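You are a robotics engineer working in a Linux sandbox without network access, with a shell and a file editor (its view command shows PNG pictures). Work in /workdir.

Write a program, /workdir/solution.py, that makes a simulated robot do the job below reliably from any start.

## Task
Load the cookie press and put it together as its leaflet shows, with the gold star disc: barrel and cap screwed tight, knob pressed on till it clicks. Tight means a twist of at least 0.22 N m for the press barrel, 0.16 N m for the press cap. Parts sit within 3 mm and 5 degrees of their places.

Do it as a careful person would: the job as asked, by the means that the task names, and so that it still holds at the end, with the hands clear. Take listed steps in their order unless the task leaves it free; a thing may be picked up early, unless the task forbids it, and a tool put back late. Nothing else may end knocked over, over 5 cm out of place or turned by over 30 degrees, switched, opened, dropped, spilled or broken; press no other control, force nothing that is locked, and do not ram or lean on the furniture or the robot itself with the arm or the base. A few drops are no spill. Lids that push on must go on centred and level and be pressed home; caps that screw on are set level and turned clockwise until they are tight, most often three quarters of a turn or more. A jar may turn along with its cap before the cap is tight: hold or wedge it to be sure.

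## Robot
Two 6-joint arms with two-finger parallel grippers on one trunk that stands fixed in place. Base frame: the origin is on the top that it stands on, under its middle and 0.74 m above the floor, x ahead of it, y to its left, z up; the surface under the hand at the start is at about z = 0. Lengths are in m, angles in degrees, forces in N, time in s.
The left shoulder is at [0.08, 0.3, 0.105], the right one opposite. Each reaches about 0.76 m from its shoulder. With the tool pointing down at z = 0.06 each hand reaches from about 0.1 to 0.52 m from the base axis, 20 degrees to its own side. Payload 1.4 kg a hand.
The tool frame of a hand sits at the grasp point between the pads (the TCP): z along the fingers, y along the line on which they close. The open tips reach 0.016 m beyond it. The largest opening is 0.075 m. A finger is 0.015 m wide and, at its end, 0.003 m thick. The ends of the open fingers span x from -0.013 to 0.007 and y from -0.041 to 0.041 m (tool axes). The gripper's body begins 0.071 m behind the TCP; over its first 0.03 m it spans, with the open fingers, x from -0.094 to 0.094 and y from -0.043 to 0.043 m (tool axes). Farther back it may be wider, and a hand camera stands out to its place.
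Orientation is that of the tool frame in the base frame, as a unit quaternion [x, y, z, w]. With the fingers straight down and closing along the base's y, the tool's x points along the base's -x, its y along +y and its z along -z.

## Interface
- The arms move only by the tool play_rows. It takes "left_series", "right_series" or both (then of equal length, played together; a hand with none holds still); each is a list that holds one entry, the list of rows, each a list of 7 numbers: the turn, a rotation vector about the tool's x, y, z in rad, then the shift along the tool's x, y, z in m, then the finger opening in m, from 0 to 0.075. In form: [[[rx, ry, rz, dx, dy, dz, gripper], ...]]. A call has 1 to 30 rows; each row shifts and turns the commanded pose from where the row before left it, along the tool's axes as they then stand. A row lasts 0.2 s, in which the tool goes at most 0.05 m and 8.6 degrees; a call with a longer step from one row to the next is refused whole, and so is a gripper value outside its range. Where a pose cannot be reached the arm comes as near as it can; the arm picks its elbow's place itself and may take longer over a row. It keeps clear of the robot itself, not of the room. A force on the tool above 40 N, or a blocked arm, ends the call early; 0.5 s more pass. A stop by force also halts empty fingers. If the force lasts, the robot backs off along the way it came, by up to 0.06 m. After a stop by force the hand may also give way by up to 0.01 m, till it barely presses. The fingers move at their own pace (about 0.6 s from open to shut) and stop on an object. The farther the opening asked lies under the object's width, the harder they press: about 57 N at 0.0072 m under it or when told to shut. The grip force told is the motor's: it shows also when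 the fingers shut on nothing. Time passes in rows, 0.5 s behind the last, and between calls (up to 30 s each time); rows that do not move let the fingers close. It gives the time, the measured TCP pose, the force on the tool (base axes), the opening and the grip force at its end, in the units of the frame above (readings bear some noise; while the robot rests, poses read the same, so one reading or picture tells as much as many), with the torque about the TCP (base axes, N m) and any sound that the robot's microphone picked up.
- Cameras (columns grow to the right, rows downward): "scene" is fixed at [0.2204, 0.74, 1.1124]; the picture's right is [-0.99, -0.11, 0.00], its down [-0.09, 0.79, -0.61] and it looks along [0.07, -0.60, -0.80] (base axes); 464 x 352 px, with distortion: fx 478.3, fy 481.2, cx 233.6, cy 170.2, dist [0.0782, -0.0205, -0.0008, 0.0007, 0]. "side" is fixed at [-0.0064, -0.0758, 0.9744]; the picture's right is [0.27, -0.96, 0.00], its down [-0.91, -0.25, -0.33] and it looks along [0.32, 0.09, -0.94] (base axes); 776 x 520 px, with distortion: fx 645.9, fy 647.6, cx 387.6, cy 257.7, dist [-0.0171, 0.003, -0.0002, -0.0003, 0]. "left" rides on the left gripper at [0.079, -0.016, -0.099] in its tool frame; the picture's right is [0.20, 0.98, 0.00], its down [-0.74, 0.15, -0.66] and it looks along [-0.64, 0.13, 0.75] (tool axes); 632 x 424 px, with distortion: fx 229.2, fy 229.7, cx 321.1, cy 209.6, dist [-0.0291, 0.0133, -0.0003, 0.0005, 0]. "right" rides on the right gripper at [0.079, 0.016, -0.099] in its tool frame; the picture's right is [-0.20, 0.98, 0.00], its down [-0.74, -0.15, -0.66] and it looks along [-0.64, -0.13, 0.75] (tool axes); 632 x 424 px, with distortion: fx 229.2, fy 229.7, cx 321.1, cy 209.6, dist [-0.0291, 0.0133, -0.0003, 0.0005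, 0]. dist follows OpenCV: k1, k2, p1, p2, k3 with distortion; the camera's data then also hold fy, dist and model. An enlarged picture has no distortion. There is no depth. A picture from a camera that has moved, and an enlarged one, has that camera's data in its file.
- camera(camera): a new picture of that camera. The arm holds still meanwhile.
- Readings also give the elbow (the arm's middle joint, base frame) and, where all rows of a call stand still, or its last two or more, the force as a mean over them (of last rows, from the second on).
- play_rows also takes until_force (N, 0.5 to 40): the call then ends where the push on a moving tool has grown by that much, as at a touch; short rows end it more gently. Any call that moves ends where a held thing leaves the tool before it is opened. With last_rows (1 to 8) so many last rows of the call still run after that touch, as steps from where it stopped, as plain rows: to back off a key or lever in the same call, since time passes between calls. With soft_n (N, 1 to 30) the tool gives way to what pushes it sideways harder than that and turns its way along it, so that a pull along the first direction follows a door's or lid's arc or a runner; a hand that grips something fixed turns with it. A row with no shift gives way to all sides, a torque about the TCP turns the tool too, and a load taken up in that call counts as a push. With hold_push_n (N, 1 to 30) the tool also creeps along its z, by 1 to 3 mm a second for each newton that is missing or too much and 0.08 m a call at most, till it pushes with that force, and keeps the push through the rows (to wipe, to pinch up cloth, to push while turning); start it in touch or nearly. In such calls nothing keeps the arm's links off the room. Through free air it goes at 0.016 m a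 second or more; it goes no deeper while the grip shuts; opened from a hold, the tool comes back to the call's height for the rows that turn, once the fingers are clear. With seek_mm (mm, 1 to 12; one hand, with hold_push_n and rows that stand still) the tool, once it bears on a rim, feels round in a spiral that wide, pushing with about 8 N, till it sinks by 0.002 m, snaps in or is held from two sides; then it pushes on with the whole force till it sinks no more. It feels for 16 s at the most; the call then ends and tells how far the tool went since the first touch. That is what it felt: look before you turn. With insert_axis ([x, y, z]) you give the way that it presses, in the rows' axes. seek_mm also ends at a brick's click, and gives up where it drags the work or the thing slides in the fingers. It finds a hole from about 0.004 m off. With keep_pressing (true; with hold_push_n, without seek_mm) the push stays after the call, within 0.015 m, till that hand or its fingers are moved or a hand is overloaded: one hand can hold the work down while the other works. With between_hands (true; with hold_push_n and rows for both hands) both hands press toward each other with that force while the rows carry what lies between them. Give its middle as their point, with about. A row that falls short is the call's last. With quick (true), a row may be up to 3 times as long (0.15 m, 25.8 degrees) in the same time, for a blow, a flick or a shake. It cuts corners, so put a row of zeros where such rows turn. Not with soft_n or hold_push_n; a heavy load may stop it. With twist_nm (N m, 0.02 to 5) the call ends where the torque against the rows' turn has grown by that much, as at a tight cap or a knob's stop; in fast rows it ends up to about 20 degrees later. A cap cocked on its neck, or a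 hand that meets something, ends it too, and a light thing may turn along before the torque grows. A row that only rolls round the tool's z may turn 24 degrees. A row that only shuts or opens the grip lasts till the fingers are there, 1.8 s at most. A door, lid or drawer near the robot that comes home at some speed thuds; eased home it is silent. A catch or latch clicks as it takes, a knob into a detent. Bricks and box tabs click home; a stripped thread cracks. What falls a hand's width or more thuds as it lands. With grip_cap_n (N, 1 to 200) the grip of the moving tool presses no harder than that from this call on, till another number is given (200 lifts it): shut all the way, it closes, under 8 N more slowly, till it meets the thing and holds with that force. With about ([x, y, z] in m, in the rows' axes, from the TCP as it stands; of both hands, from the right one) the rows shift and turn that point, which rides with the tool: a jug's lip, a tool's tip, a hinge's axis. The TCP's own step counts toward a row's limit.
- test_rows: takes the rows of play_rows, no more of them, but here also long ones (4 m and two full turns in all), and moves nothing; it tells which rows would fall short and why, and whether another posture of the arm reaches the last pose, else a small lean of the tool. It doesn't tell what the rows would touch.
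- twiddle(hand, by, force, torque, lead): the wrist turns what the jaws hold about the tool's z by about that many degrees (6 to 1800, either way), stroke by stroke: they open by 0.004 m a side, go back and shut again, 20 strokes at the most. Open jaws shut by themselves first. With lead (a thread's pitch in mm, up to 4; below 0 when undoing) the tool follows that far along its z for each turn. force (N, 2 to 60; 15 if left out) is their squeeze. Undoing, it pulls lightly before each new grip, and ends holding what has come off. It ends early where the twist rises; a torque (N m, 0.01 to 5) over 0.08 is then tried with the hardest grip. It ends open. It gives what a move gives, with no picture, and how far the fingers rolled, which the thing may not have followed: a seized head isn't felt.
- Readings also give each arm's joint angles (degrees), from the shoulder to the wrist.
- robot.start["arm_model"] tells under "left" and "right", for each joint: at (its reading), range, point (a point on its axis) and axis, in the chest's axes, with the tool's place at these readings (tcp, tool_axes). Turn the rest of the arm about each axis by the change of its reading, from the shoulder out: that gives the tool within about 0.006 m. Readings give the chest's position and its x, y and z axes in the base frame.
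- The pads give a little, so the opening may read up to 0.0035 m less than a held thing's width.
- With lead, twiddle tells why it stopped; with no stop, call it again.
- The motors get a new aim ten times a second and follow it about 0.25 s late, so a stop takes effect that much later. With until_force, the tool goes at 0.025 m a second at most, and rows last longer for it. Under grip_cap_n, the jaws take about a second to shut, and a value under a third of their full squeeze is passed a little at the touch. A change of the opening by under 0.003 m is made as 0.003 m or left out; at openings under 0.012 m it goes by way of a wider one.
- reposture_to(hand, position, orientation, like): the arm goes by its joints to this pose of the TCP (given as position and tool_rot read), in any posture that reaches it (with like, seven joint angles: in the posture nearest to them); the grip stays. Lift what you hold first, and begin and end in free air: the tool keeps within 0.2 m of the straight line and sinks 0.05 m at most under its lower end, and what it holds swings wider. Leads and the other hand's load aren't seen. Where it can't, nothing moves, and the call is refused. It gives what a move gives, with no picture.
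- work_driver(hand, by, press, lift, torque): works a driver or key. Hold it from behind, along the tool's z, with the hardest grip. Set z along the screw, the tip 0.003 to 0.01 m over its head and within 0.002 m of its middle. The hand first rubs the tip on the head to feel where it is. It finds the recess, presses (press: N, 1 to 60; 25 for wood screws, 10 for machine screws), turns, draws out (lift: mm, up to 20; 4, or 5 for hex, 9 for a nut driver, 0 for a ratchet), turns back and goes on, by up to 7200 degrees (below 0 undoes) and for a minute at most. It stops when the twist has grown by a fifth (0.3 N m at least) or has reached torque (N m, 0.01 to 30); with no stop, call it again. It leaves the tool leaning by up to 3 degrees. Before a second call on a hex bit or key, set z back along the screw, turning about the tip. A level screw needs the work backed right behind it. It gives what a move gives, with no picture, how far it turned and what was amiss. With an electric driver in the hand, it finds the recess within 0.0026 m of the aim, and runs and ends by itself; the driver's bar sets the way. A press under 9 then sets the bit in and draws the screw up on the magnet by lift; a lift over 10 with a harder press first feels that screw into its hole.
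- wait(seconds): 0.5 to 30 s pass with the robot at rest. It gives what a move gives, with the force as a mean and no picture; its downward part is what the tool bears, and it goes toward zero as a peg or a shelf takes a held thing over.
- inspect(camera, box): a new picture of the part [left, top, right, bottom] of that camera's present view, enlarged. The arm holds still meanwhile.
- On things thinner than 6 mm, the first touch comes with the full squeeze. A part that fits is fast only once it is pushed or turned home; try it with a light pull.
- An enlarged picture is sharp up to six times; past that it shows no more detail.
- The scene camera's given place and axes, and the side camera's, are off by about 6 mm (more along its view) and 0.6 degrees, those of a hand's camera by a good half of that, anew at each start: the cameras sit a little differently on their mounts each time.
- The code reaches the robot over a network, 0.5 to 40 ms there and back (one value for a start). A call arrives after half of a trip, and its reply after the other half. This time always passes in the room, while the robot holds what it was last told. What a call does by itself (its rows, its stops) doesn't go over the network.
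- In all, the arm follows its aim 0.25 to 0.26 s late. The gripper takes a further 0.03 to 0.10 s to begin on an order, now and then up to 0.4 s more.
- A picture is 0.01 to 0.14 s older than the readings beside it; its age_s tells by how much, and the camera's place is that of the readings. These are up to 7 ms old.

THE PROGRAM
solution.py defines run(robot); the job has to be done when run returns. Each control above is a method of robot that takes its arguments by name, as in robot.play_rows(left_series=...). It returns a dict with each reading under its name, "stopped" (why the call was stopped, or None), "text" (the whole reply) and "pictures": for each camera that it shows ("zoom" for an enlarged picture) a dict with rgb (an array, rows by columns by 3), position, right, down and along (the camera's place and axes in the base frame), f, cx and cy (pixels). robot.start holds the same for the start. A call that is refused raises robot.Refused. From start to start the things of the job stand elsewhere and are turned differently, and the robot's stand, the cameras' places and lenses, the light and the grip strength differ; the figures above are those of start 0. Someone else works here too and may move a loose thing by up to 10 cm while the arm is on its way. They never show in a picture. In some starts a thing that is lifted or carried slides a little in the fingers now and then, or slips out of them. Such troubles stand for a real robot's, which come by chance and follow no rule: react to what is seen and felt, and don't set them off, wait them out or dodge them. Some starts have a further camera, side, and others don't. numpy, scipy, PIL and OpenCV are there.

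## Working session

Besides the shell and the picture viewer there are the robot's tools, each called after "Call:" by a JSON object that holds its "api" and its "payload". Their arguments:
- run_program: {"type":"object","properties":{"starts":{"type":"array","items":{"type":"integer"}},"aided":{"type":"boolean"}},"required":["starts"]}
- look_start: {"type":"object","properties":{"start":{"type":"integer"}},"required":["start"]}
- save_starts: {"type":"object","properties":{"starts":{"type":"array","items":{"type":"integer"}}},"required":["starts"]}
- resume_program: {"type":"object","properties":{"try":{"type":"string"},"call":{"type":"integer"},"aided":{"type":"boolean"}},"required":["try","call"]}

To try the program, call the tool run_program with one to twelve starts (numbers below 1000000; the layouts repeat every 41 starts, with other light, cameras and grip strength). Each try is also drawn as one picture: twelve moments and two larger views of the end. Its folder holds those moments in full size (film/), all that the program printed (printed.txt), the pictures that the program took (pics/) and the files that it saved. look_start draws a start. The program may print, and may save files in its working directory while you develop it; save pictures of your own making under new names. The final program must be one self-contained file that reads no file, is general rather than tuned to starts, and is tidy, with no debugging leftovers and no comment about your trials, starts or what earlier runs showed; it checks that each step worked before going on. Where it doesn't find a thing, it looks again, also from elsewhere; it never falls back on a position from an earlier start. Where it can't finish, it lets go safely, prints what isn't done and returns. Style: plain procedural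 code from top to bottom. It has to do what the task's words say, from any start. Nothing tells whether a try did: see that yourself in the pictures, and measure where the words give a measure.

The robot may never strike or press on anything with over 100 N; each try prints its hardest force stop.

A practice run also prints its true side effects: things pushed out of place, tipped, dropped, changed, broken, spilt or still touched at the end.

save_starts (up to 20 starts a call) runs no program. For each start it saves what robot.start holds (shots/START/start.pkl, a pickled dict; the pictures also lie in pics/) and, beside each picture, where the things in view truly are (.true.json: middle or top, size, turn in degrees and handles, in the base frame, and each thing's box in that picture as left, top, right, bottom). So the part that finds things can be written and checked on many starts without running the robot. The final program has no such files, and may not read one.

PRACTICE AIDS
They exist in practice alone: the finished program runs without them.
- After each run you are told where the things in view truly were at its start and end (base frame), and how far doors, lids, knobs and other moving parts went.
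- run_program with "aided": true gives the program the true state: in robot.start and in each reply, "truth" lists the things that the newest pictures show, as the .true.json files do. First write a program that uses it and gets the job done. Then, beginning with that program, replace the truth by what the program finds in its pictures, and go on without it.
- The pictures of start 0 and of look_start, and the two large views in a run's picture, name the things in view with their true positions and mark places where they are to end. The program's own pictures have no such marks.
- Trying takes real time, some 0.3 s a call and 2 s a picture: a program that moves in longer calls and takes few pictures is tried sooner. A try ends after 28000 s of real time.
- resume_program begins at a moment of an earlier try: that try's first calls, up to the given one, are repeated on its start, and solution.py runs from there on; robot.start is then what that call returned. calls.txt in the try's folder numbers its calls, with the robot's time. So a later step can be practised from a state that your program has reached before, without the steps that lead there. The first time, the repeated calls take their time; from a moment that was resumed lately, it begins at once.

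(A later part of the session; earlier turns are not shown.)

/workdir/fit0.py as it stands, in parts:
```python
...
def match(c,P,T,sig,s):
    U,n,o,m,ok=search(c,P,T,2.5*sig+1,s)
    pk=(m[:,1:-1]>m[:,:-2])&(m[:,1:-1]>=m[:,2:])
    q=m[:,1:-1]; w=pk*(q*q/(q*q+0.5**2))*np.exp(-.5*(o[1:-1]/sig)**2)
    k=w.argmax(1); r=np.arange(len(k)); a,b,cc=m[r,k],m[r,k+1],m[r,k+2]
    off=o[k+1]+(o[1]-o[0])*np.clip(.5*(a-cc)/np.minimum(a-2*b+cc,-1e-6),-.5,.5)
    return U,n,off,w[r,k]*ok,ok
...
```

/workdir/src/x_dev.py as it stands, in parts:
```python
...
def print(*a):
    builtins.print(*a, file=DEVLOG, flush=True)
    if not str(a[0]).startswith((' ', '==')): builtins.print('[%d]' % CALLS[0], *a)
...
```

View /workdir/my/m.png

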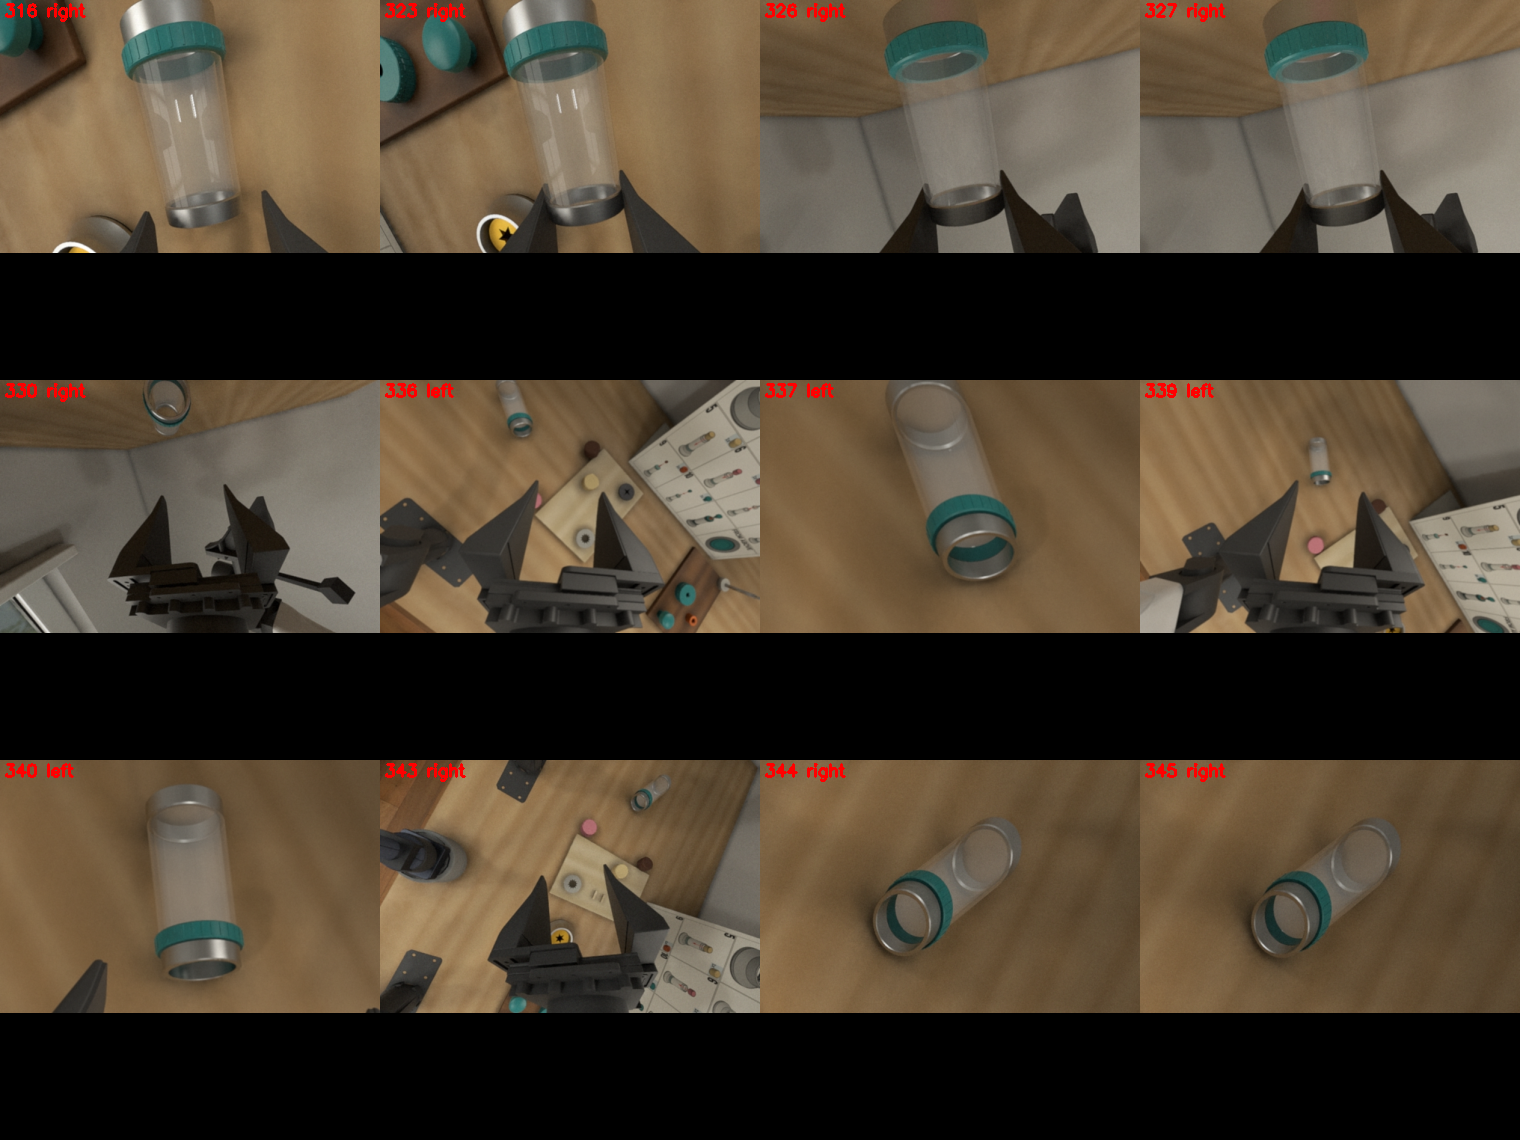

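```bash
cd /workdir && grep -B8 -A10 "^trouble" runs/064_start52/dev.txt | cut -c1-170; cat > t58.py <<'E'
import re,glob,numpy as np,sys
S={}
for f in sum([glob.glob('runs/%s_*/dev.txt'%a) for a in sys.argv[1:]],[]):
    for l in open(f):
        m=re.match(r'  (see|held|stood|press|regrip|found) ?([a-z ]*?) (\d\.\d+) ',l)
        if m: S.setdefault((m[1],m[2] if 'dough' not in m[2] else m[2][:2]),[]).append((float(m[3]),f.split('/')[1][1:3]+'_'+f.split('start')[1].split('/')[0]))
for k,v in sorted(S.items()):
    v.sort(); print('%s %s'%k,len(v),'median',v[len(v)//2][0],'low',' '.join('%.2f(%s)'%a for a in v[:5]))
E
python3 t58.py 041 042 043 044 056 064
```

```text
  aim 132 [ 0.84 -0.08  0.41] 0.08
  lower 11.2 [ -0.53  -0.37 -11.6 ] [ 0.15 -0.08  0.1  -0.08  0.01 -0.02] 1.0
  height cream dough [259.65 -51.19   0.41] rest 0.74 0.43 [0. 0.] part 0.80 0.38 [0.5 0. ]
== call 434 cream dough cpu 80
  plan pink dough ('right', [77.0, 39.0, 73.0, 43.0, -26.0, -46.0], 31, 22) 3.3 0
  see pink dough 0.75 [-1.75  1.04  3.04] 0.4
  see pink dough 0.78 [-0.45  0.23  0.45] 0.1
  [445] None | right hand out of reach, approached as far as the arm can: row 6 (row 6: the arm would meet the robot's body; short by 0.004 m and 0.0 degrees)
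trouble: the right hand did not get there: out of reach
  plan pink dough ('right', [78.0, 39.0, 73.0, 43.0, -25.0, -46.0], 31, 22) 3.8 0
  see pink dough 0.77 [ 0.75 -0.05 -0.45] 0.1
  see pink dough 0.77 [-1.39  0.12  0.53] 0.1
  [459] None | right hand out of reach, approached as far as the arm can: row 1 (row 1: the arm would meet the robot's body; short by 0.005 m and 1.0 degrees)
  [460] None | right hand out of reach, approached as far as the arm can: row 1 (row 1: the arm would meet the robot's body; short by 0.005 m and 1.0 degrees)
  [461] None | right hand out of reach, approached as far as the arm can: row 1 (row 1: the arm would meet the robot's body; short by 0.005 m and 1.0 degrees)
  [462] None | right hand out of reach, approached as far as the arm can: row 1 (row 1: the arm would meet the robot's body; short by 0.004 m and 0.0 degrees)
  [463] None | right hand out of reach, approached as far as the arm can: row 1 (row 1: the arm would meet the robot's body; short by 0.004 m and 0.0 degrees)
  [464] None | right hand out of reach, approached as far as the arm can: row 1 (row 1: the arm would meet the robot's body; short by 0.004 m and 0.0 degrees)
  [467] stopped in row 1 (right hand): the held thing left the tool; the commanded pose is now the measured one | stopped in row 1 (right hand): the held thing left the t
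held barrel 72 median 0.63 low 0.49(56_46) 0.49(64_63) 0.49(64_63) 0.49(64_63) 0.49(64_63)
held br 24 median 0.7 low 0.27(44_25) 0.32(44_25) 0.32(44_25) 0.39(44_25) 0.39(44_25)
held cap 15 median 0.86 low 0.77(43_17) 0.81(41_11) 0.81(64_52) 0.82(42_12) 0.82(43_17)
held collar 8 median 0.85 low 0.80(42_12) 0.81(42_9) 0.81(64_41) 0.84(41_11) 0.85(56_46)
held cr 11 median 0.76 low 0.67(42_12) 0.68(44_27) 0.71(64_41) 0.73(44_29) 0.75(42_13)
held gold disc 31 median 0.89 low 0.80(64_60) 0.82(42_13) 0.82(56_66) 0.82(56_66) 0.83(43_24)
held knob 39 median 0.71 low 0.61(41_45) 0.64(41_45) 0.66(42_12) 0.66(43_21) 0.66(56_66)
held pi 16 median 0.77 low 0.20(44_29) 0.32(44_29) 0.34(44_29) 0.43(44_29) 0.64(64_60)
held plunger 33 median 0.79 low 0.38(44_30) 0.67(43_21) 0.72(41_57) 0.77(42_14) 0.78(42_13)
press cap 482 median 0.67 low 0.51(41_64) 0.52(43_17) 0.54(41_64) 0.54(41_64) 0.54(43_17)
press foot 366 median 0.71 low 0.05(56_66) 0.07(56_66) 0.28(56_66) 0.31(44_29) 0.32(56_66)
press mouth 744 median 0.71 low 0.42(44_25) 0.46(44_25) 0.56(41_44) 0.57(44_30) 0.57(44_30)
regrip  323 median 0.68 low 0.51(56_66) 0.56(42_10) 0.56(42_10) 0.57(42_10) 0.57(42_10)
see barrel 195 median 0.61 low 0.18(64_60) 0.21(56_46) 0.37(43_24) 0.41(64_63) 0.41(64_63)
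see br 73 median 0.78 low 0.23(42_13) 0.57(43_24) 0.62(44_25) 0.64(43_24) 0.65(44_25)
see cap 67 median 0.88 low 0.26(41_44) 0.81(43_24) 0.82(41_11) 0.82(41_45) 0.83(41_64)
see collar 68 median 0.88 low 0.01(44_26) 0.45(56_41) 0.73(41_6) 0.78(41_6) 0.79(43_21)
see cr 66 median 0.78 low 0.65(42_12) 0.67(42_12) 0.69(56_70) 0.70(56_70) 0.71(41_44)
see gold disc 80 median 0.82 low 0.30(44_27) 0.41(41_45) 0.72(43_20) 0.74(42_8) 0.77(41_44)
see knob 92 median 0.73 low 0.62(56_41) 0.62(64_41) 0.64(43_21) 0.64(44_27) 0.65(43_17)
see pi 72 median 0.77 low 0.61(44_29) 0.61(44_29) 0.62(44_29) 0.64(43_22) 0.64(44_29)
see plunger 66 median 0.8 low 0.72(64_68) 0.73(42_10) 0.73(42_10) 0.73(64_68) 0.74(56_46)
stood barrel 42 median 0.65 low 0.54(43_24) 0.56(43_17) 0.56(64_60) 0.56(64_63) 0.58(56_66)
stood gold disc 1 median 0.83 low 0.83(56_66)
stood knob 12 median 0.79 low 0.72(56_66) 0.73(41_44) 0.77(41_57) 0.77(42_12) 0.79(41_6)
```

```bash
cd /workdir; wc -l src/*.py; cat src/c_find.py
```

```text
  277 src/a_arm.py
  313 src/b_sight.py
  303 src/c_find.py
  227 src/d_plan.py
  309 src/e_act.py
  336 src/f_build.py
  108 src/g_knob.py
  106 src/h_run.py
   44 src/x_dev.py
    5 src/y_run.py
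 2028 total


# ---------------------------------------------------------------- finding things

# A paint is log(red / green), log(blue / green) and log(green), each beyond that of the table's
# wood, followed by how much each may vary.
TEAL = (-0.8, 0.28, 0.05, 0.3, 0.1, 0.5)
MIRROR = (0.0, 0.0, 0.0, 9.0, 9.0, 9.0)
PAPER = (-0.16, 0.22, 0.2, 0.04, 0.06, 0.5)
# For each part: its paint, the height and radius of the painted piece, and the tilts it may rest at.
LOOKS = {
    "cap": (TEAL, 12, 28, (0, 0, 0, 15, 180)),
    "gold disc": ((0.05, -0.7, 0.1, 0.15, 0.25, 0.5), 3, 23, (0, 0, 0, 15)),
    "foot": (MIRROR, 20, 40, (0,)),
    "collar": ((0.35, -0.25, -0.05, 0.12, 0.17, 0.4), 9, 13, (0, 0, 25, 90)),
    "pink dough": ((0.19, 0.35, 0.08, 0.11, 0.08, 0.42), 15, 20, (0, 0, 23, 90)),
    "brown dough": ((0.18, 0.08, -0.62, 0.08, 0.08, 0.38), 15, 20, (0, 0, 23, 90)),
    "cream dough": ((-0.11, 0.03, 0.45, 0.08, 0.06, 0.28), 22, 19, (0, 0, 23, 90)),
    "barrel": ((-0.6, 0.26, -0.1, 0.22, 0.1, 0.5), 17, 16, (92, 92, 92, 84, 99, 0, 180)),
    "knob": (TEAL, 20, 18, (0, 0, 20, 62, 94, 160, 180)),
    "plunger": ((-0.16, 0.24, 0.3, 0.04, 0.06, 0.35), 9, 20, (0, 0, 20, 20, 95, 103)),
    "black disc": ((-0.14, 0.26, -0.9, 0.06, 0.09, 0.5), 3, 23, (0,)),
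    "silver disc": ((-0.16, 0.24, 0.16, 0.04, 0.06, 0.45), 3, 23, (0,)),
}
# Heights at which parts stand upright until they are moved: on the table, on pegs, on the board.
STANDS_AT = {"foot": 0, "gold disc": 18, "silver disc": 18, "black disc": 18, "cap": 10, "collar": 10}
PALE = ("cream dough", "plunger")  # hard to tell from the dough board by paint
CELL = 3.0
TABLE = np.stack(np.meshgrid(np.arange(0, 640, CELL), np.arange(-680, 560, CELL), [20.0], indexing="ij"), -1)[:, :, 0]


def colour_logs(picture):
    if "logs" not in picture:
        picture["logs"] = np.log(cv2.GaussianBlur(picture["rgb"], (0, 0), 0.8) + 4)
    return np.moveaxis(picture["logs"], -1, 0)


def overview(hand):
    """A picture of the camera's whole view; it also tells the colour of the table's wood."""
    picture = take_picture(hand)
    pixels = project(picture, TABLE[20:-25].reshape(-1, 3))
    column, row = np.rint(pixels[pixel_values(picture["open"], pixels, 0) > 0]).astype(int).T
    if len(row) > 500:
        red, green, blue = colour_logs(picture)[:, row, column]
        arms[hand]["wood"].append(np.median([red - green, blue - green, green], axis=1))
    return picture


def likeness(picture, paint):
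    """How well each pixel matches a paint; an overexposed channel may be brighter than it reads."""
    reddish, bluish, level = paint[:3] + np.median(arms[picture["hand"]]["wood"], axis=0)
    red, green, blue = colour_logs(picture)
    green = np.where(green > np.log(252), np.maximum(green, blue - bluish), green)
    red = np.where(red > np.log(252), np.maximum(red, green + reddish), red)
    misses = np.stack([red - green - reddish, blue - green - bluish, green - level], axis=-1) / paint[3:]
    return np.float32(np.exp(-0.5 * (misses ** 2).sum(axis=-1) / (1 + job["misses"])) * picture["open"])


def peaks(scores, least, count):
    """The places on the table with the highest scores in their neighbourhoods."""
    tops = (scores == cv2.dilate(scores, np.ones((9, 9)))) & (scores > least)
    return list(TABLE[tops][np.argsort(-scores[tops])[:count]])


def outline_ratings(picture, shape, height, cells):
    """How well a shape's outline shows, if it stands with this height in line with cells of the table."""
    eye, ratings = origin(picture["eye"]), np.zeros(cells.shape)
    if cells.any():
        rays = TABLE[cells] - eye
        poses = shift(eye + rays * (height + 3 - eye[2]) / rays[:, 2:] - height * Z)
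        ratings[cells] = rate_poses(picture, shape, poses, 2.0, round(extent(shape)[2] / 3.5))
    return ratings


def likely_spots(picture, name, shape):
    """Where a patch of a part's paint and size shows or, if its paint tells little, its outline."""
    paint, height, radius, tilts = LOOKS[name]
    pixels = np.float32(project(picture, TABLE))
    in_view = (norm(TABLE - origin(picture["eye"]), axis=-1) < 520) & (pixel_values(picture["open"], pixels, 0) > 0)
    if name == "foot":
        return peaks(outline_ratings(picture, shape, height, in_view), 0.58 if len(shape) == 1 else 0.47, 2)
    from_above = cv2.remap(likeness(picture, paint), pixels, None, cv2.INTER_LINEAR)
    patch, ground = (cv2.GaussianBlur(from_above, (0, 0), share * radius / CELL) for share in (0.6, 1.3))
    spots = peaks((patch - 0.8 * ground) * in_view, 0.02, 6)
    if name in PALE:
        spots += peaks(outline_ratings(picture, shape, height, in_view & (patch > 0.15)), 0.4, 3)
    if name == "barrel":  # upright, it shows little of its paint from above
        spots += peaks(outline_ratings(picture, shape, height, in_view & (ground > 0.003)), 0.48, 2)
    return spots


def resting_poses(picture, name, spot, count):
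    """Random poses in which a part could lie with its painted piece in line with this spot."""
    paint, height, radius, tilts = LOOKS[name]
    random = job["random"]
    poses = (spin(Z, random.uniform(0, 360, count)) @ spin(Y, random.choice(tilts, count))
             @ spin(random.normal(0, 2, (count, 3))) @ shift(-height * Z))
    level = random.uniform(-3, 20 if "disc" in name else 12, count) - lowest_point(name, poses)
    spreads = random.choice((5, 14, 14), (count, 1)) if name == "barrel" else 2 + RADIUS[name] / 8
    eye = origin(picture["eye"])
    rays = spot + spreads * random.normal(size=(count, 3)) * [1, 1, 0] - eye
    return shift(eye + rays * (level[:, None] - eye[2]) / rays[:, 2:]) @ poses


def rough_fit(picture, name, shape, spot):
    """The resting poses at a spot that suit an overview best, and the first one's rating."""
    poses, step = resting_poses(picture, name, spot, 2000 if LENGTH[name] > 50 else 600), round(RADIUS[name] / 4)
    for spread in (5, 3, 2) * (name == "barrel"):
        ratings = rate_poses(picture, shape, poses, 0.6 * spread, step)
        poses = scatter(poses[np.argsort(-ratings)[:40]], LENGTH[name] / 2, 20, spread, spread)
    ratings = rate_poses(picture, shape, poses, 1.5, step)
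    return poses[np.argsort(-ratings)[:30]], ratings.max()


def has_paint(picture, name, pose):
    """How much of the part's painted piece shows its paint."""
    paint, height, radius, tilts = LOOKS[name]
    points, directions, visible = contour(alone(name), *map(float, facing(pose, picture["eye"])[1:]), 3)
    shares = (0.9, 0.96) if name == "barrel" and abs(axis_of(pose)[2]) > 0.7 else (0.6, 0.75, 0.9)
    points = points[abs(points[:, 2] - height) < (5.6 if name == "barrel" else 23)] - height * Z
    points = np.vstack([share * points for share in shares]) + height * Z
    pixels = project(picture, apply(facing(pose, picture["eye"])[0], points))
    return np.percentile(pixel_values(likeness(picture, paint), pixels, 0), 75)


def is_taken(name, pose):
    """Whether another part is known to lie there."""
    middle = origin(pose, LOOKS[name][1])
    return any(norm(origin(there, LOOKS[other][1]) - middle) < 0.7 * max(RADIUS[name], RADIUS[other]) + 8
               for other, there in places.items()
               if other != name and not (name == "foot" and other in job["stack"]))


def look_closely(hand, shape, guesses, spread):
    """Fit a shape in an enlarged picture: its pose and rating."""
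    low, high, radius = extent(shape)
    guesses = guesses.reshape(-1, 4, 4)
    middles = origin(guesses, (low + high) / 2)
    size = np.hypot(radius, (high - low) / 2) + np.median(norm(middles - middles[0], axis=1))
    picture = close_up(hand, middles[0], size + 2 * spread[0] + 4)
    return (guesses[0], 0.0) if picture is None else fit_shape(picture, shape, guesses, spread)


def detect(picture, name):
    """Look for a part anywhere in an overview: the poses that bear a close look, with ratings."""
    shape = alone(name) + (("barrel", 24),) * (name == "foot" and "barrel" in job["stack"])
    candidates, found = [], []
    for spot in likely_spots(picture, name, shape):
        guesses, rating = rough_fit(picture, name, shape, spot)
        least = {"foot": 0.36, "barrel": 0.46}.get(name, 0.5)
        if rating > least and has_paint(picture, name, guesses[0]) > 0.2:
            candidates.append((rating, guesses))
    for _, guesses in sorted(candidates, key=lambda candidate: -candidate[0])[:3]:
        if any(norm(origin(pose, 10) - origin(guesses[0], 10)) < 8 for pose, rating in found):
            continue
        pose, rating = look_closely(picture["hand"], shape, guesses, (3, 6))
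        odd_tilt = min(abs(angle_between(axis_of(pose), Z) - tilt) for tilt in LOOKS[name][3])
        rating -= 0.004 * odd_tilt
        if rating > 0.5 and has_paint(picture, name, pose) > 0.3:
            found.append((pose, rating))
    return found


def is_resting(name, pose):
    """Whether a part with this pose would lie on the table, a board or a peg."""
    return -7 < lowest_point(name, pose) < (25 if "disc" in name else 17)


def above_table(name, pose):
    """A part that seems to reach into the table lies on it."""
    return shift(max(-lowest_point(name, pose), 0) * Z) @ pose


def find_leaflet(pictures):
    """Place the leaflet: its z runs up the face from the middle of the lower edge, x into it."""
    half = LEAFLET_WIDTH / 2
    across = np.linspace(12 - half, half - 12, 21)
    on = np.array([(0, y, z) for y in across for z in (6, 30, 55)]
                  + [(0, y, z) for y in across[[0, -1]] for z in range(10, 70, 6)])
    off = np.array([(0, y, z) for y in across for z in (-8, -20)]
                   + [(0, y, z) for y in (-half - 20, -half - 8, half + 8, half + 20) for z in range(5, 65, 6)])
    maps = [np.where(picture["open"] > 0, cv2.dilate(likeness(picture, PAPER), np.ones((3, 3))), np.nan)
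            for picture in pictures]
    guesses = job["random"].uniform((340, -320, -8), (640, 220, 8), (2500, 3))
    for spread in (10, 5, 3, 0):
        poses = shift(guesses * [1, 1, 0]) @ spin(Z, guesses[:, 2]) @ spin(Y, LEAFLET_LEAN)
        ratings = 0
        for picture, paper in zip(pictures, maps):
            for points, sign in ((on, 1), (off, -1)):
                values = pixel_values(paper, project(picture, apply(poses, points)), np.nan)
                ratings = ratings + sign * np.nansum(values - 0.3, axis=1) / len(points)
        best = np.argsort(-ratings)[:20]
        guesses = np.repeat(guesses[best], 25, axis=0)
        guesses += job["random"].normal(0, spread, guesses.shape) * [1, 1, 0.2]
    if ratings[best[0]] > 0.25:
        job["leaflet"] = poses[best[0]]


def find_board(pictures, names):
    """Place the board that carries these parts by its upper edges."""
    carried = np.array([origin(places[name]) for name in names if name in places])
    if len(carried):
        shares = np.linspace(-0.9, 0.9, 10)
        outline = BOARD * np.array([(s, side, 1) for side in (-1, 1) for s in shares]
                                   + [(side, s, 1) for side in (-1, 1) for s in shares])
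        directions = np.repeat([X, Y], 20, axis=0)
        guesses = job["random"].uniform((-70, -70, -7), (70, 70, 7), (3000, 3)) + carried.mean(axis=0) * [1, 1, 0]
        for spread in (4, 2, 1, 0):
            poses = shift(guesses * [1, 1, 0]) @ spin(Z, guesses[:, 2])
            ratings = sum(np.nansum(edge_support(picture, apply(poses, outline), directions, 1.5 + spread / 2) - 0.3, axis=1)
                          for picture in pictures)
            best = np.argsort(-ratings)[:20]
            guesses = np.repeat(guesses[best], 20, axis=0)
            guesses += job["random"].normal(0, spread, guesses.shape) * [1, 1, 0.4]
        job["boards"].append(poses[best[0]])


def without_leaflet(picture):
    """A copy of an overview in which the leaflet, with its drawings of the parts, is hidden."""
    picture = dict(picture, open=picture["open"].copy())
    if job["leaflet"] is not None:
        face = apply(job["leaflet"], np.array([(0, y, z) for y in np.linspace(-0.5, 0.5, 15) * LEAFLET_WIDTH
                                               for z in np.linspace(15, LEAFLET_LENGTH, 8)]))
        face = face[apply(inv(picture["eye"]), face)[:, 2] > 30]
        if len(face):
            cover(picture, face)
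    return picture


def sighted_poses(errors):
    """All sightings in the base frame, if the arms have these errors."""
    hands, names, joints, poses, ratings = (np.array(column) for column in zip(*job["sightings"]))
    ranges = norm(origin(poses) - origin(MOUNT["left"]) * [1, 0, 1], axis=1)
    for hand, error in zip(HANDS, errors):
        mine = hands == hand
        if mine.any():
            poses[mine] = true_links(hand, joints[mine], error)[3] @ poses[mine]
    return names, poses, ratings, (ranges / 220) ** 2


def calibration_misfit(deviations):
    """How far the sightings disagree with each other and with the heights that parts stand at."""
    names, poses, ratings, noise = sighted_poses(USUAL_ERROR + ERROR_SPREAD * deviations.reshape(2, -1))
    misfit, shares = [], []
    for name in set(names) & set(STANDS_AT):
        mine, blur = poses[names == name], noise[names == name, None]
        one, other = np.triu_indices(len(mine), 1)
        alone_misfit = np.c_[origin(mine)[:, 2] - STANDS_AT[name], 100 * axis_of(mine)[:, :2]] / blur
        misfit += [alone_misfit, origin(mine[one] - mine[other], LENGTH[name]) / np.hypot(blur[one], blur[other])]
        shares += [1] * len(mine) + [2 / len(mine)] * len(one)
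    misfit = np.vstack(misfit)
    size = (misfit ** 2).sum(axis=1) + 1e-9
    softened = misfit * np.sqrt(np.array(shares) * 9 * np.log1p(size / 9) / size)[:, None]
    return np.r_[softened.ravel(), deviations]


def calibrate_arms():
    """Fit both arms' errors to all sightings so far."""
    if any(sighting[1] in STANDS_AT for sighting in job["sightings"]):
        deviations = np.ravel([(arms[hand]["error"] - USUAL_ERROR) / ERROR_SPREAD for hand in HANDS])
        deviations = least_squares(calibration_misfit, deviations, max_nfev=25, ftol=1e-4).x
        for hand, row in zip(HANDS, deviations.reshape(2, -1)):
            arms[hand]["error"] = USUAL_ERROR + ERROR_SPREAD * row


def place_sighted_parts():
    """Give each part the pose that most of its sightings agree on; how many do, for each part."""
    places.clear()
    counts = dict.fromkeys(LOOKS, 0)
    if job["sightings"]:
        names, poses, ratings, noise = sighted_poses([arms[hand]["error"] for hand in HANDS])
        for name in LOOKS:
            mine = [k for k in np.flatnonzero(names == name)
                    if is_resting(name, poses[k]) and not is_taken(name, poses[k])]
            if mine:
                ends = origin(poses[mine], LENGTH[name] / 2 if "dough" in name else LENGTH[name])
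                agree = norm(ends[:, None] - ends, axis=2) < 12
                votes = agree @ (ratings[mine] - 0.45) + 0.1 * (ratings[mine] - 0.1 * noise[mine])
                places[name] = above_table(name, poses[mine][votes.argmax()])
                counts[name] = agree[votes.argmax()].sum()
    return counts


def note_sightings(picture, names):
    hand = picture["hand"]
    for name in names:
        for pose, rating in detect(picture, name):
            job["sightings"].append((hand, name, arms[hand]["joints"], inv(tool_pose(hand)) @ pose, rating))


def survey_view(hand, overviews):
    """Take in one view: refine the arms' errors, the leaflet's place and those of the parts."""
    overviews.append(dict(overview(hand), joints=arms[hand]["joints"]))
    if job["leaflet"] is None:
        find_leaflet(overviews[-1:])
    note_sightings(without_leaflet(overviews[-1]), STANDS_AT)
    calibrate_arms()
    for picture in overviews:
        picture["eye"] = true_links(picture["hand"], picture["joints"])[3] @ arms[picture["hand"]]["mount"]
    find_leaflet(overviews)
    counts = place_sighted_parts()
    note_sightings(without_leaflet(overviews[-1]), [name for name in LOOKS if name not in STANDS_AT and counts[name] < 3])
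    place_sighted_parts()
```

```bash
cd /workdir; cat src/e_act.py
```

```text
# ---------------------------------------------------------------- picking up and putting down

# For each part: the heights at which it may be gripped, its width there, and the squeeze in N.
GRIPS = {
    "gold disc": ((8.5, 10), 45.6, 20),
    "barrel": ((92, 80, 68), 47.3, 60),
    "brown dough": ((22, 20, 15), 39, 20),
    "cream dough": ((22, 20, 15), 39, 20),
    "pink dough": ((22, 20, 15), 39, 20),
    "plunger": ((58, 48, 32), 11, 30),
    "cap": ((12, 14, 4), 56.9, 60),
    "collar": ((12, 14), 26, 20),
    "knob": ((20, 22, 24, 17), 38, 50),
}
SOFT = ("brown dough", "cream dough", "pink dough")
EITHER_WAY_UP = (*SOFT, "gold disc", "collar")
PAD = 8.0          # from the tool's origin to the middle of the pads
NARROWER = 8.0     # in a tight place the fingers open this much less
STAND_OFF = 45.0   # how far back the hand stands to look before and after it grips
ROLLS = np.arange(0.0, 360.0, 10.0)
# With a positive lean the camera sees past the held part's side, down to where it is to go.
FITTING_LEANS = np.array([10, 17, 24, 31, 38, 45])
ALL_LEANS = np.r_[-66, -59, -52, -45, -38, -30, -20, -10, 0, FITTING_LEANS, 52, 60, 68]
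SIDEWAYS_LEANS = np.outer([-1, 1], [75, 90, 105, 120, 128, 134, 139, 144, 150]).ravel()


def opening_for(name):
    return min(75.0, GRIPS[name][1] + 18)


def grasp_poses(height, leans, cant=0):
    """The tool in a part's frame, with the pads at this height and leaning about their line."""
    return shift(height * Z) @ spin(X, cant) @ spin(Y, 180.0 - leans) @ shift(-PAD * Z)


def posture_costs(hand, stages, gap, overlap=0):
    """What it costs to pass through these tool poses, listed stage by stage; infinite if it can't."""
    joints = joints_for(hand, np.array(stages))
    slack = np.minimum(joint_room(joints), np.nan_to_num(joints[..., 2]) - 30).min(axis=0)
    costs = np.full(slack.shape, np.inf)
    usable = slack > 4
    if usable.any():
        joints = joints[:, usable]
        room = room_around(hand, joints, gap).min(axis=0)
        awkward = ((joints[0] - [0, 20, 90, 55, 0, 0]) / [120, 70, 90, 110, 70, 130]) ** 2
        costs[usable] = np.where(room.min(axis=-1) > -overlap, np.exp(-room / 6).sum(axis=-1) / 2
                                 + 8 / slack[usable] + awkward.sum(axis=-1), np.inf)
    return costs


def plan_grasp(name, goal_stages, goal_costs, leans, overlap=0):
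    """The best hand, pose and grasp for taking a part to one of these goals, or None.
    In a tight place the hand may use up some of its spare room, and take the knob at a slant."""
    poses = [above_table(name, places[name])]
    if name in EITHER_WAY_UP:
        poses.append(poses[0] @ shift(LENGTH[name] * Z) @ spin(X, 180))
        poses = [pose for pose in poses if axis_of(pose)[2] > -0.5]
    poses = np.concatenate([pose @ spin(Z, ROLLS) for pose in poses])
    cants = (0, -14, 14) if overlap and name == "knob" else (0,)
    best, plan = np.inf, None
    for hand, (rank, height), cant in product(job["free"], enumerate(GRIPS[name][0]), cants):
        grasps = grasp_poses(height, leans, cant)
        tools = poses @ grasps[:, None]
        stages = [tools, tools @ shift(-STAND_OFF * Z), shift(STAND_OFF * Z) @ tools]
        picks = posture_costs(hand, stages, opening_for(name) - NARROWER * (overlap > 0), overlap)
        picks += 6 * tools[..., 2, 1] ** 2 + job["failures"] * job["random"].uniform(0, 1.5, picks.shape)
        possible = np.isfinite(picks).any(axis=1)
        if possible.any():
            grasps, picks = grasps[possible], picks[possible]
            stages = [goals @ grasps[:, None] for goals in goal_stages]
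            puts = posture_costs(hand, [*stages, stages[0] @ shift(-STAND_OFF * Z)], opening_for(name))
            puts += goal_costs + 6 * stages[0][..., 2, 1] ** 2
            costs = picks.min(axis=1) + puts.min(axis=1) + rank
            costs += ((leans[possible].clip(-70, 70) - 22) / 40) ** 2
            k = costs.argmin()
            if costs[k] < best:
                best, plan = costs[k], (hand, poses[picks[k].argmin()], grasps[k])
    print("  plan", name, plan and (plan[0], joints_for(plan[0], plan[1] @ plan[2]).round().tolist(), round(atan(plan[2][0, 2], -plan[2][2, 2])), round(origin(plan[2], PAD)[2])), round(best, 1), overlap)  # DEV
    return plan


def nearest_like(pose, reference):
    """The same pose of a round part, rolled about its axis to be as near the reference as can be."""
    return shift(origin(pose)) @ swing(axis_of(reference), axis_of(pose)) @ shift(-origin(reference)) @ reference


def search(name):
    """Find a part again: from where the busy hand is, then from the views over the table."""
    last = origin(places.get(name, tool_pose(job["busy"]))) * [1, 1, 0]
    views = [(hand, posture(hand, view)) for hand in job["free"] for view in VIEWS]
    eyes = [true_links(hand, joints)[3] @ MOUNT[hand] @ spin(X, 20) for hand, joints in views]
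    order = np.argsort([angle_between(axis_of(eye), last - origin(eye)) + norm(last - origin(eye)) / 8
                        for eye in eyes])
    best, best_rating = None, 0.0
    for hand, joints in [(job["busy"], None)] + [views[k] for k in order]:
        if joints is not None:
            if clearance(hand, joints, arms[hand]["gap"]) < 15:
                continue
            travel(hand, joints)
        for pose, rating in detect(without_leaflet(overview(hand)), name):
            if rating > best_rating and is_resting(name, pose) and not is_taken(name, pose):
                best, best_rating = pose, rating
        if best_rating > 0.62:
            break
    if best is None:
        job["misses"] += 1  # the next one is less particular about the paint
        raise Trouble(f"the {name} is nowhere to be seen")
    job["misses"] = 0
    places[name] = above_table(name, best)
    print("  found", name, origin(best), axis_of(best), round(best_rating, 2))  # DEV


def fits_gap(hand, name):
    return abs(arms[hand]["gap"] + 1.5 - GRIPS[name][1]) < 4.5


def look_at_held(hand, spread):
    """Measure how the part sits in the fingers; it is trouble if it no longer does."""
    name, grasp = arms[hand]["held"]
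    tool, width = tool_pose(hand), GRIPS[name][1]
    if fits_gap(hand, name):
        picture = close_up(hand, origin(tool @ grasp, LENGTH[name] / 2), np.hypot(RADIUS[name], LENGTH[name] / 2) + 10)
        if name in SOFT:
            picture["eye"] = tool @ np.diag([1, width / (arms[hand]["gap"] + 0.7), 1, 1]) @ inv(tool) @ picture["eye"]
        for distance, angle in (spread, (5, 12)):
            pose, rating = fit_shape(picture, alone(name), tool @ grasp, (distance, angle))
            if rating < 0.55 or norm(origin(inv(tool) @ pose) - origin(grasp)) > 1: print("  held", name, round(rating, 2), origin(inv(tool) @ pose), axis_of(inv(tool) @ pose), "was", origin(grasp), "gap %.1f" % arms[hand]["gap"])  # DEV
            if rating > 0.5:
                arms[hand]["held"] = name, nearest_like(inv(tool) @ pose, grasp)
                return held_pose(hand)
    raise Trouble(f"the {name} is not in the fingers")


def held_pose(hand):
    return tool_pose(hand) @ arms[hand]["held"][1]


def squeeze(hand, name):
    """Shut the fingers on a part. They can overshoot far enough to dent dough, so on that they close
    by a short last step, and only till it just bears on them."""
    width, force = GRIPS[name][1:]
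    if name not in SOFT:
        set_fingers(hand, 0, force)
        return
    for squash in (2.3, 2.4, 3.1):
        set_fingers(hand, width - squash + 3.6)
        set_fingers(hand, width - squash, force)
        if job["reply"][hand + "_grasp_force"] > 0.4:
            break


def grip(hand, name):
    squeeze(hand, name)
    if not fits_gap(hand, name):
        raise Trouble(f"the fingers have not closed on the {name}")
    arms[hand]["held"] = name, inv(tool_pose(hand)) @ places.pop(name)


def take(name, hand, pose, grasp):
    """Grip a part as planned; False if it is no longer where the plan had it."""
    travel(hand, joints_for(hand, pose @ grasp @ shift(-STAND_OFF * Z)))
    is_tight = clearance(hand, joints_for(hand, pose @ grasp), opening_for(name)) < -0.2
    set_fingers(hand, opening_for(name) - NARROWER * is_tight)
    for spread, distance in (((4, 6), 24), ((2, 3), 0)):
        seen, rating = look_closely(hand, alone(name), pose, spread)
        print("  see", name, round(rating, 2), origin(seen) - origin(pose), round(angle_between(axis_of(seen), axis_of(pose)), 1))  # DEV
        if rating < 0.48:
            draw_back(hand, 25)
            search(name)
            return False
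        places[name] = seen = nearest_like(seen, pose)
        if norm(origin(seen) - origin(pose)) > 12 or angle_between(axis_of(seen), axis_of(pose)) > 12:
            return False
        pose = seen
        slide(hand, pose @ grasp @ shift(-distance * Z), 1.0 + distance / 24, 6)
    grip(hand, name)
    return True


def lift(hand):
    slide(hand, shift(STAND_OFF * Z) @ tool_pose(hand), 5)
    look_at_held(hand, (2, 5))


def draw_back(hand, distance=STAND_OFF):
    """Move the hand back along its fingers, by this much or as far as the arm reaches."""
    goals = tool_pose(hand) @ shift(-np.linspace(distance, 0, 6)[:, None] * Z)
    slide(hand, goals[np.argmax(joint_room(joints_for(hand, goals)) > -1)], 5)
    zero_strain(hand)


def release(hand):
    name = arms[hand]["held"][0]
    width, force = GRIPS[name][1:]
    relax(hand)
    places[name], arms[hand]["held"] = held_pose(hand), None
    set_fingers(hand, width + 3, force)
    set_fingers(hand, opening_for(name))
    if name in SOFT and arms[hand]["gap"] < width + 4:  # the tips have caught inside the barrel
        squeeze(hand, name)
        slide(hand, shift(6 * Z) @ tool_pose(hand), 2)
        set_fingers(hand, opening_for(name))


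def lower(hand, start, depth, make_up=0):
    """Go gently straight down from a pose, by this much or till it bears; how far it got.
    Friction holds the hand back a little, which so many further steps of 1 mm may make up for."""
    depths = np.linspace(0, depth, int(depth / 2) + 2)[1:]
    legs = np.split(depths, range(3, len(depths), 3)) + [np.array([depth + 1 + k]) for k in range(make_up)]
    lead = 0.6 * (arms[hand]["command"] - arms[hand]["joints"])  # the share that isn't friction
    for leg in legs:
        stopped = drive(hand, joints_for(hand, shift(-leg[:, None] * Z) @ start) + lead, 3)
        if stopped:
            raise Trouble(f"the {hand} hand was stopped on its way down: {stopped}")
        reached = origin(start)[2] - origin(tool_pose(hand))[2]
        if leg[-1] - reached > 6 or reached > depth - 0.7:
            break
    print("  lower %.1f" % depth, origin(tool_pose(hand)) - origin(start), load_at(hand, origin(start)), "%.1f" % (leg[-1] - depth))  # DEV
    return reached


def free_spots(name, near):
    """For each hand, a few places on the bare table with room about them; what it costs to use them."""
    spots = np.array([(x, y, 5.0) for x in range(160, 480, 20) for y in range(-420, 440, 20)])
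    room = room_at(spots) - RADIUS[name]
    way = norm((spots - near)[:, :2], axis=1)
    costs = 6 * np.exp(-room / 25) + way / 300 + 3 * (way < 60) + job["random"].uniform(0, 0.3, len(spots))
    costs += 6 * np.exp(-(norm(spots - origin(places["foot"]), axis=1) / 110) ** 2)
    costs[(room < 12) | (spots[:, 0] < 260) & (abs(abs(spots[:, 1]) - 300) < 120)] = np.inf
    reach = {hand: ((norm(spots - base_of(hand), axis=1) - 320) / 120) ** 2 for hand in HANDS}
    if name == "knob":  # the right hand fits it, while the left arm is at the press
        costs += np.maximum(spots[:, 1] - origin(places["foot"])[1], 0) / 50
        reach["left"] = np.maximum(reach["left"], reach["right"])
    chosen = {}
    for count, hand in enumerate(job["free"], 1):
        own = costs + reach[hand]
        for k in np.argsort(own):
            if len(chosen) < 5 * count and all(norm(spots[k] - spots[other]) > 60 for other in chosen):
                chosen[k] = own[k]
    return spots[list(chosen)] * [1, 1, 0], np.array(list(chosen.values()))


def table_goals(name, pose, upright):
    """Poses for a part on free spots, upright or lying so that it can be stood up next; their costs."""
    spots, costs = free_spots(name, origin(pose))
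    tilts = (0,) if upright else (-92, 92)
    if name == "knob":  # it rights itself from a slant, and can lie on its stem or on its rim
        tilts = (0, -18, 18) if upright else (-64, 64, -101, 101)
    turns = np.concatenate([spin(Z, ROLLS[::2 if tilt else 1]) @ spin(Y, tilt) for tilt in tilts])
    turns = turns @ shift(-LENGTH[name] / 2 * Z)
    goals = shift(spots)[:, None] @ shift(-lowest_point(name, turns)[:, None] * Z) @ turns
    costs = costs[:, None] - 10 * axis_of(turns)[:, 2]
    if not upright:
        grasps = spin(Z, [0, 180]) @ grasp_poses(GRIPS[name][0][0], np.array([-59, 59]))[:, None]
        tools = goals @ grasps.reshape(-1, 1, 1, 4, 4)
        costs = costs + np.min([posture_costs(hand, [tools, tools @ shift(-STAND_OFF * Z)], opening_for(name))
                                for hand in job["free"]], axis=(0, 1)).clip(0, 20)
    return goals.reshape(-1, 4, 4), costs.ravel()


def carry(hand, stages, costs):
    """Bring the held part to the first stage of the best of these goals; the index of that goal."""
    name, grasp = arms[hand]["held"]
    tools = [poses @ inv(grasp) for poses in stages]
    arms[hand]["held"] = None
    costs = costs + posture_costs(hand, [*tools, tools[1] @ shift(-STAND_OFF * Z)], opening_for(name), 4)
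    arms[hand]["held"] = name, grasp
    best = np.argmin(costs + 6 * tools[1][:, 2, 1] ** 2)
    if np.isinf(costs[best]):
        raise Trouble(f"the {hand} hand has no way to set the {name} down")
    travel(hand, joints_for(hand, tools[0][best]))
    return best


def put_down(hand):
    """Set the held part down on a free spot of the table, and see where it has come to rest."""
    name = arms[hand]["held"][0]
    goals, costs = map(np.concatenate, zip(*(table_goals(name, held_pose(hand), upright) for upright in (True, False))))
    goal = goals[carry(hand, [shift(STAND_OFF * Z) @ goals, shift(2 * Z) @ goals], costs)]
    look_at_held(hand, (2, 4))
    start = shift(6 * Z) @ goal @ inv(arms[hand]["held"][1])
    slide(hand, start, 2, 8)
    lower(hand, start, 12)
    release(hand)
    draw_back(hand)
    places[name], rating = look_closely(hand, alone(name), places[name], (4, 10))
    print("  stood", name, round(rating, 2), origin(places[name]), axis_of(places[name]))  # DEV
    if rating < (0.48 if name == "barrel" else 0.55):
        search(name)


def plan_move(name):
    """A grasp that takes a part to a free spot: upright or, where none can do that, on its side."""
    for overlap in (0, 1, 4, 8, 12):
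        for upright, leans in ((True, ALL_LEANS), (False, SIDEWAYS_LEANS)):
            goals, costs = table_goals(name, places[name], upright)
            plan = plan_grasp(name, [shift(2 * Z) @ goals, shift(STAND_OFF * Z) @ goals], costs, leans, overlap)
            if plan:
                return plan
    raise Trouble(f"no hand can take the {name}")


def stand_up(name):
    hand, pose, grasp = plan_move(name)
    if take(name, hand, pose, grasp):
        lift(hand)
        put_down(hand)
```

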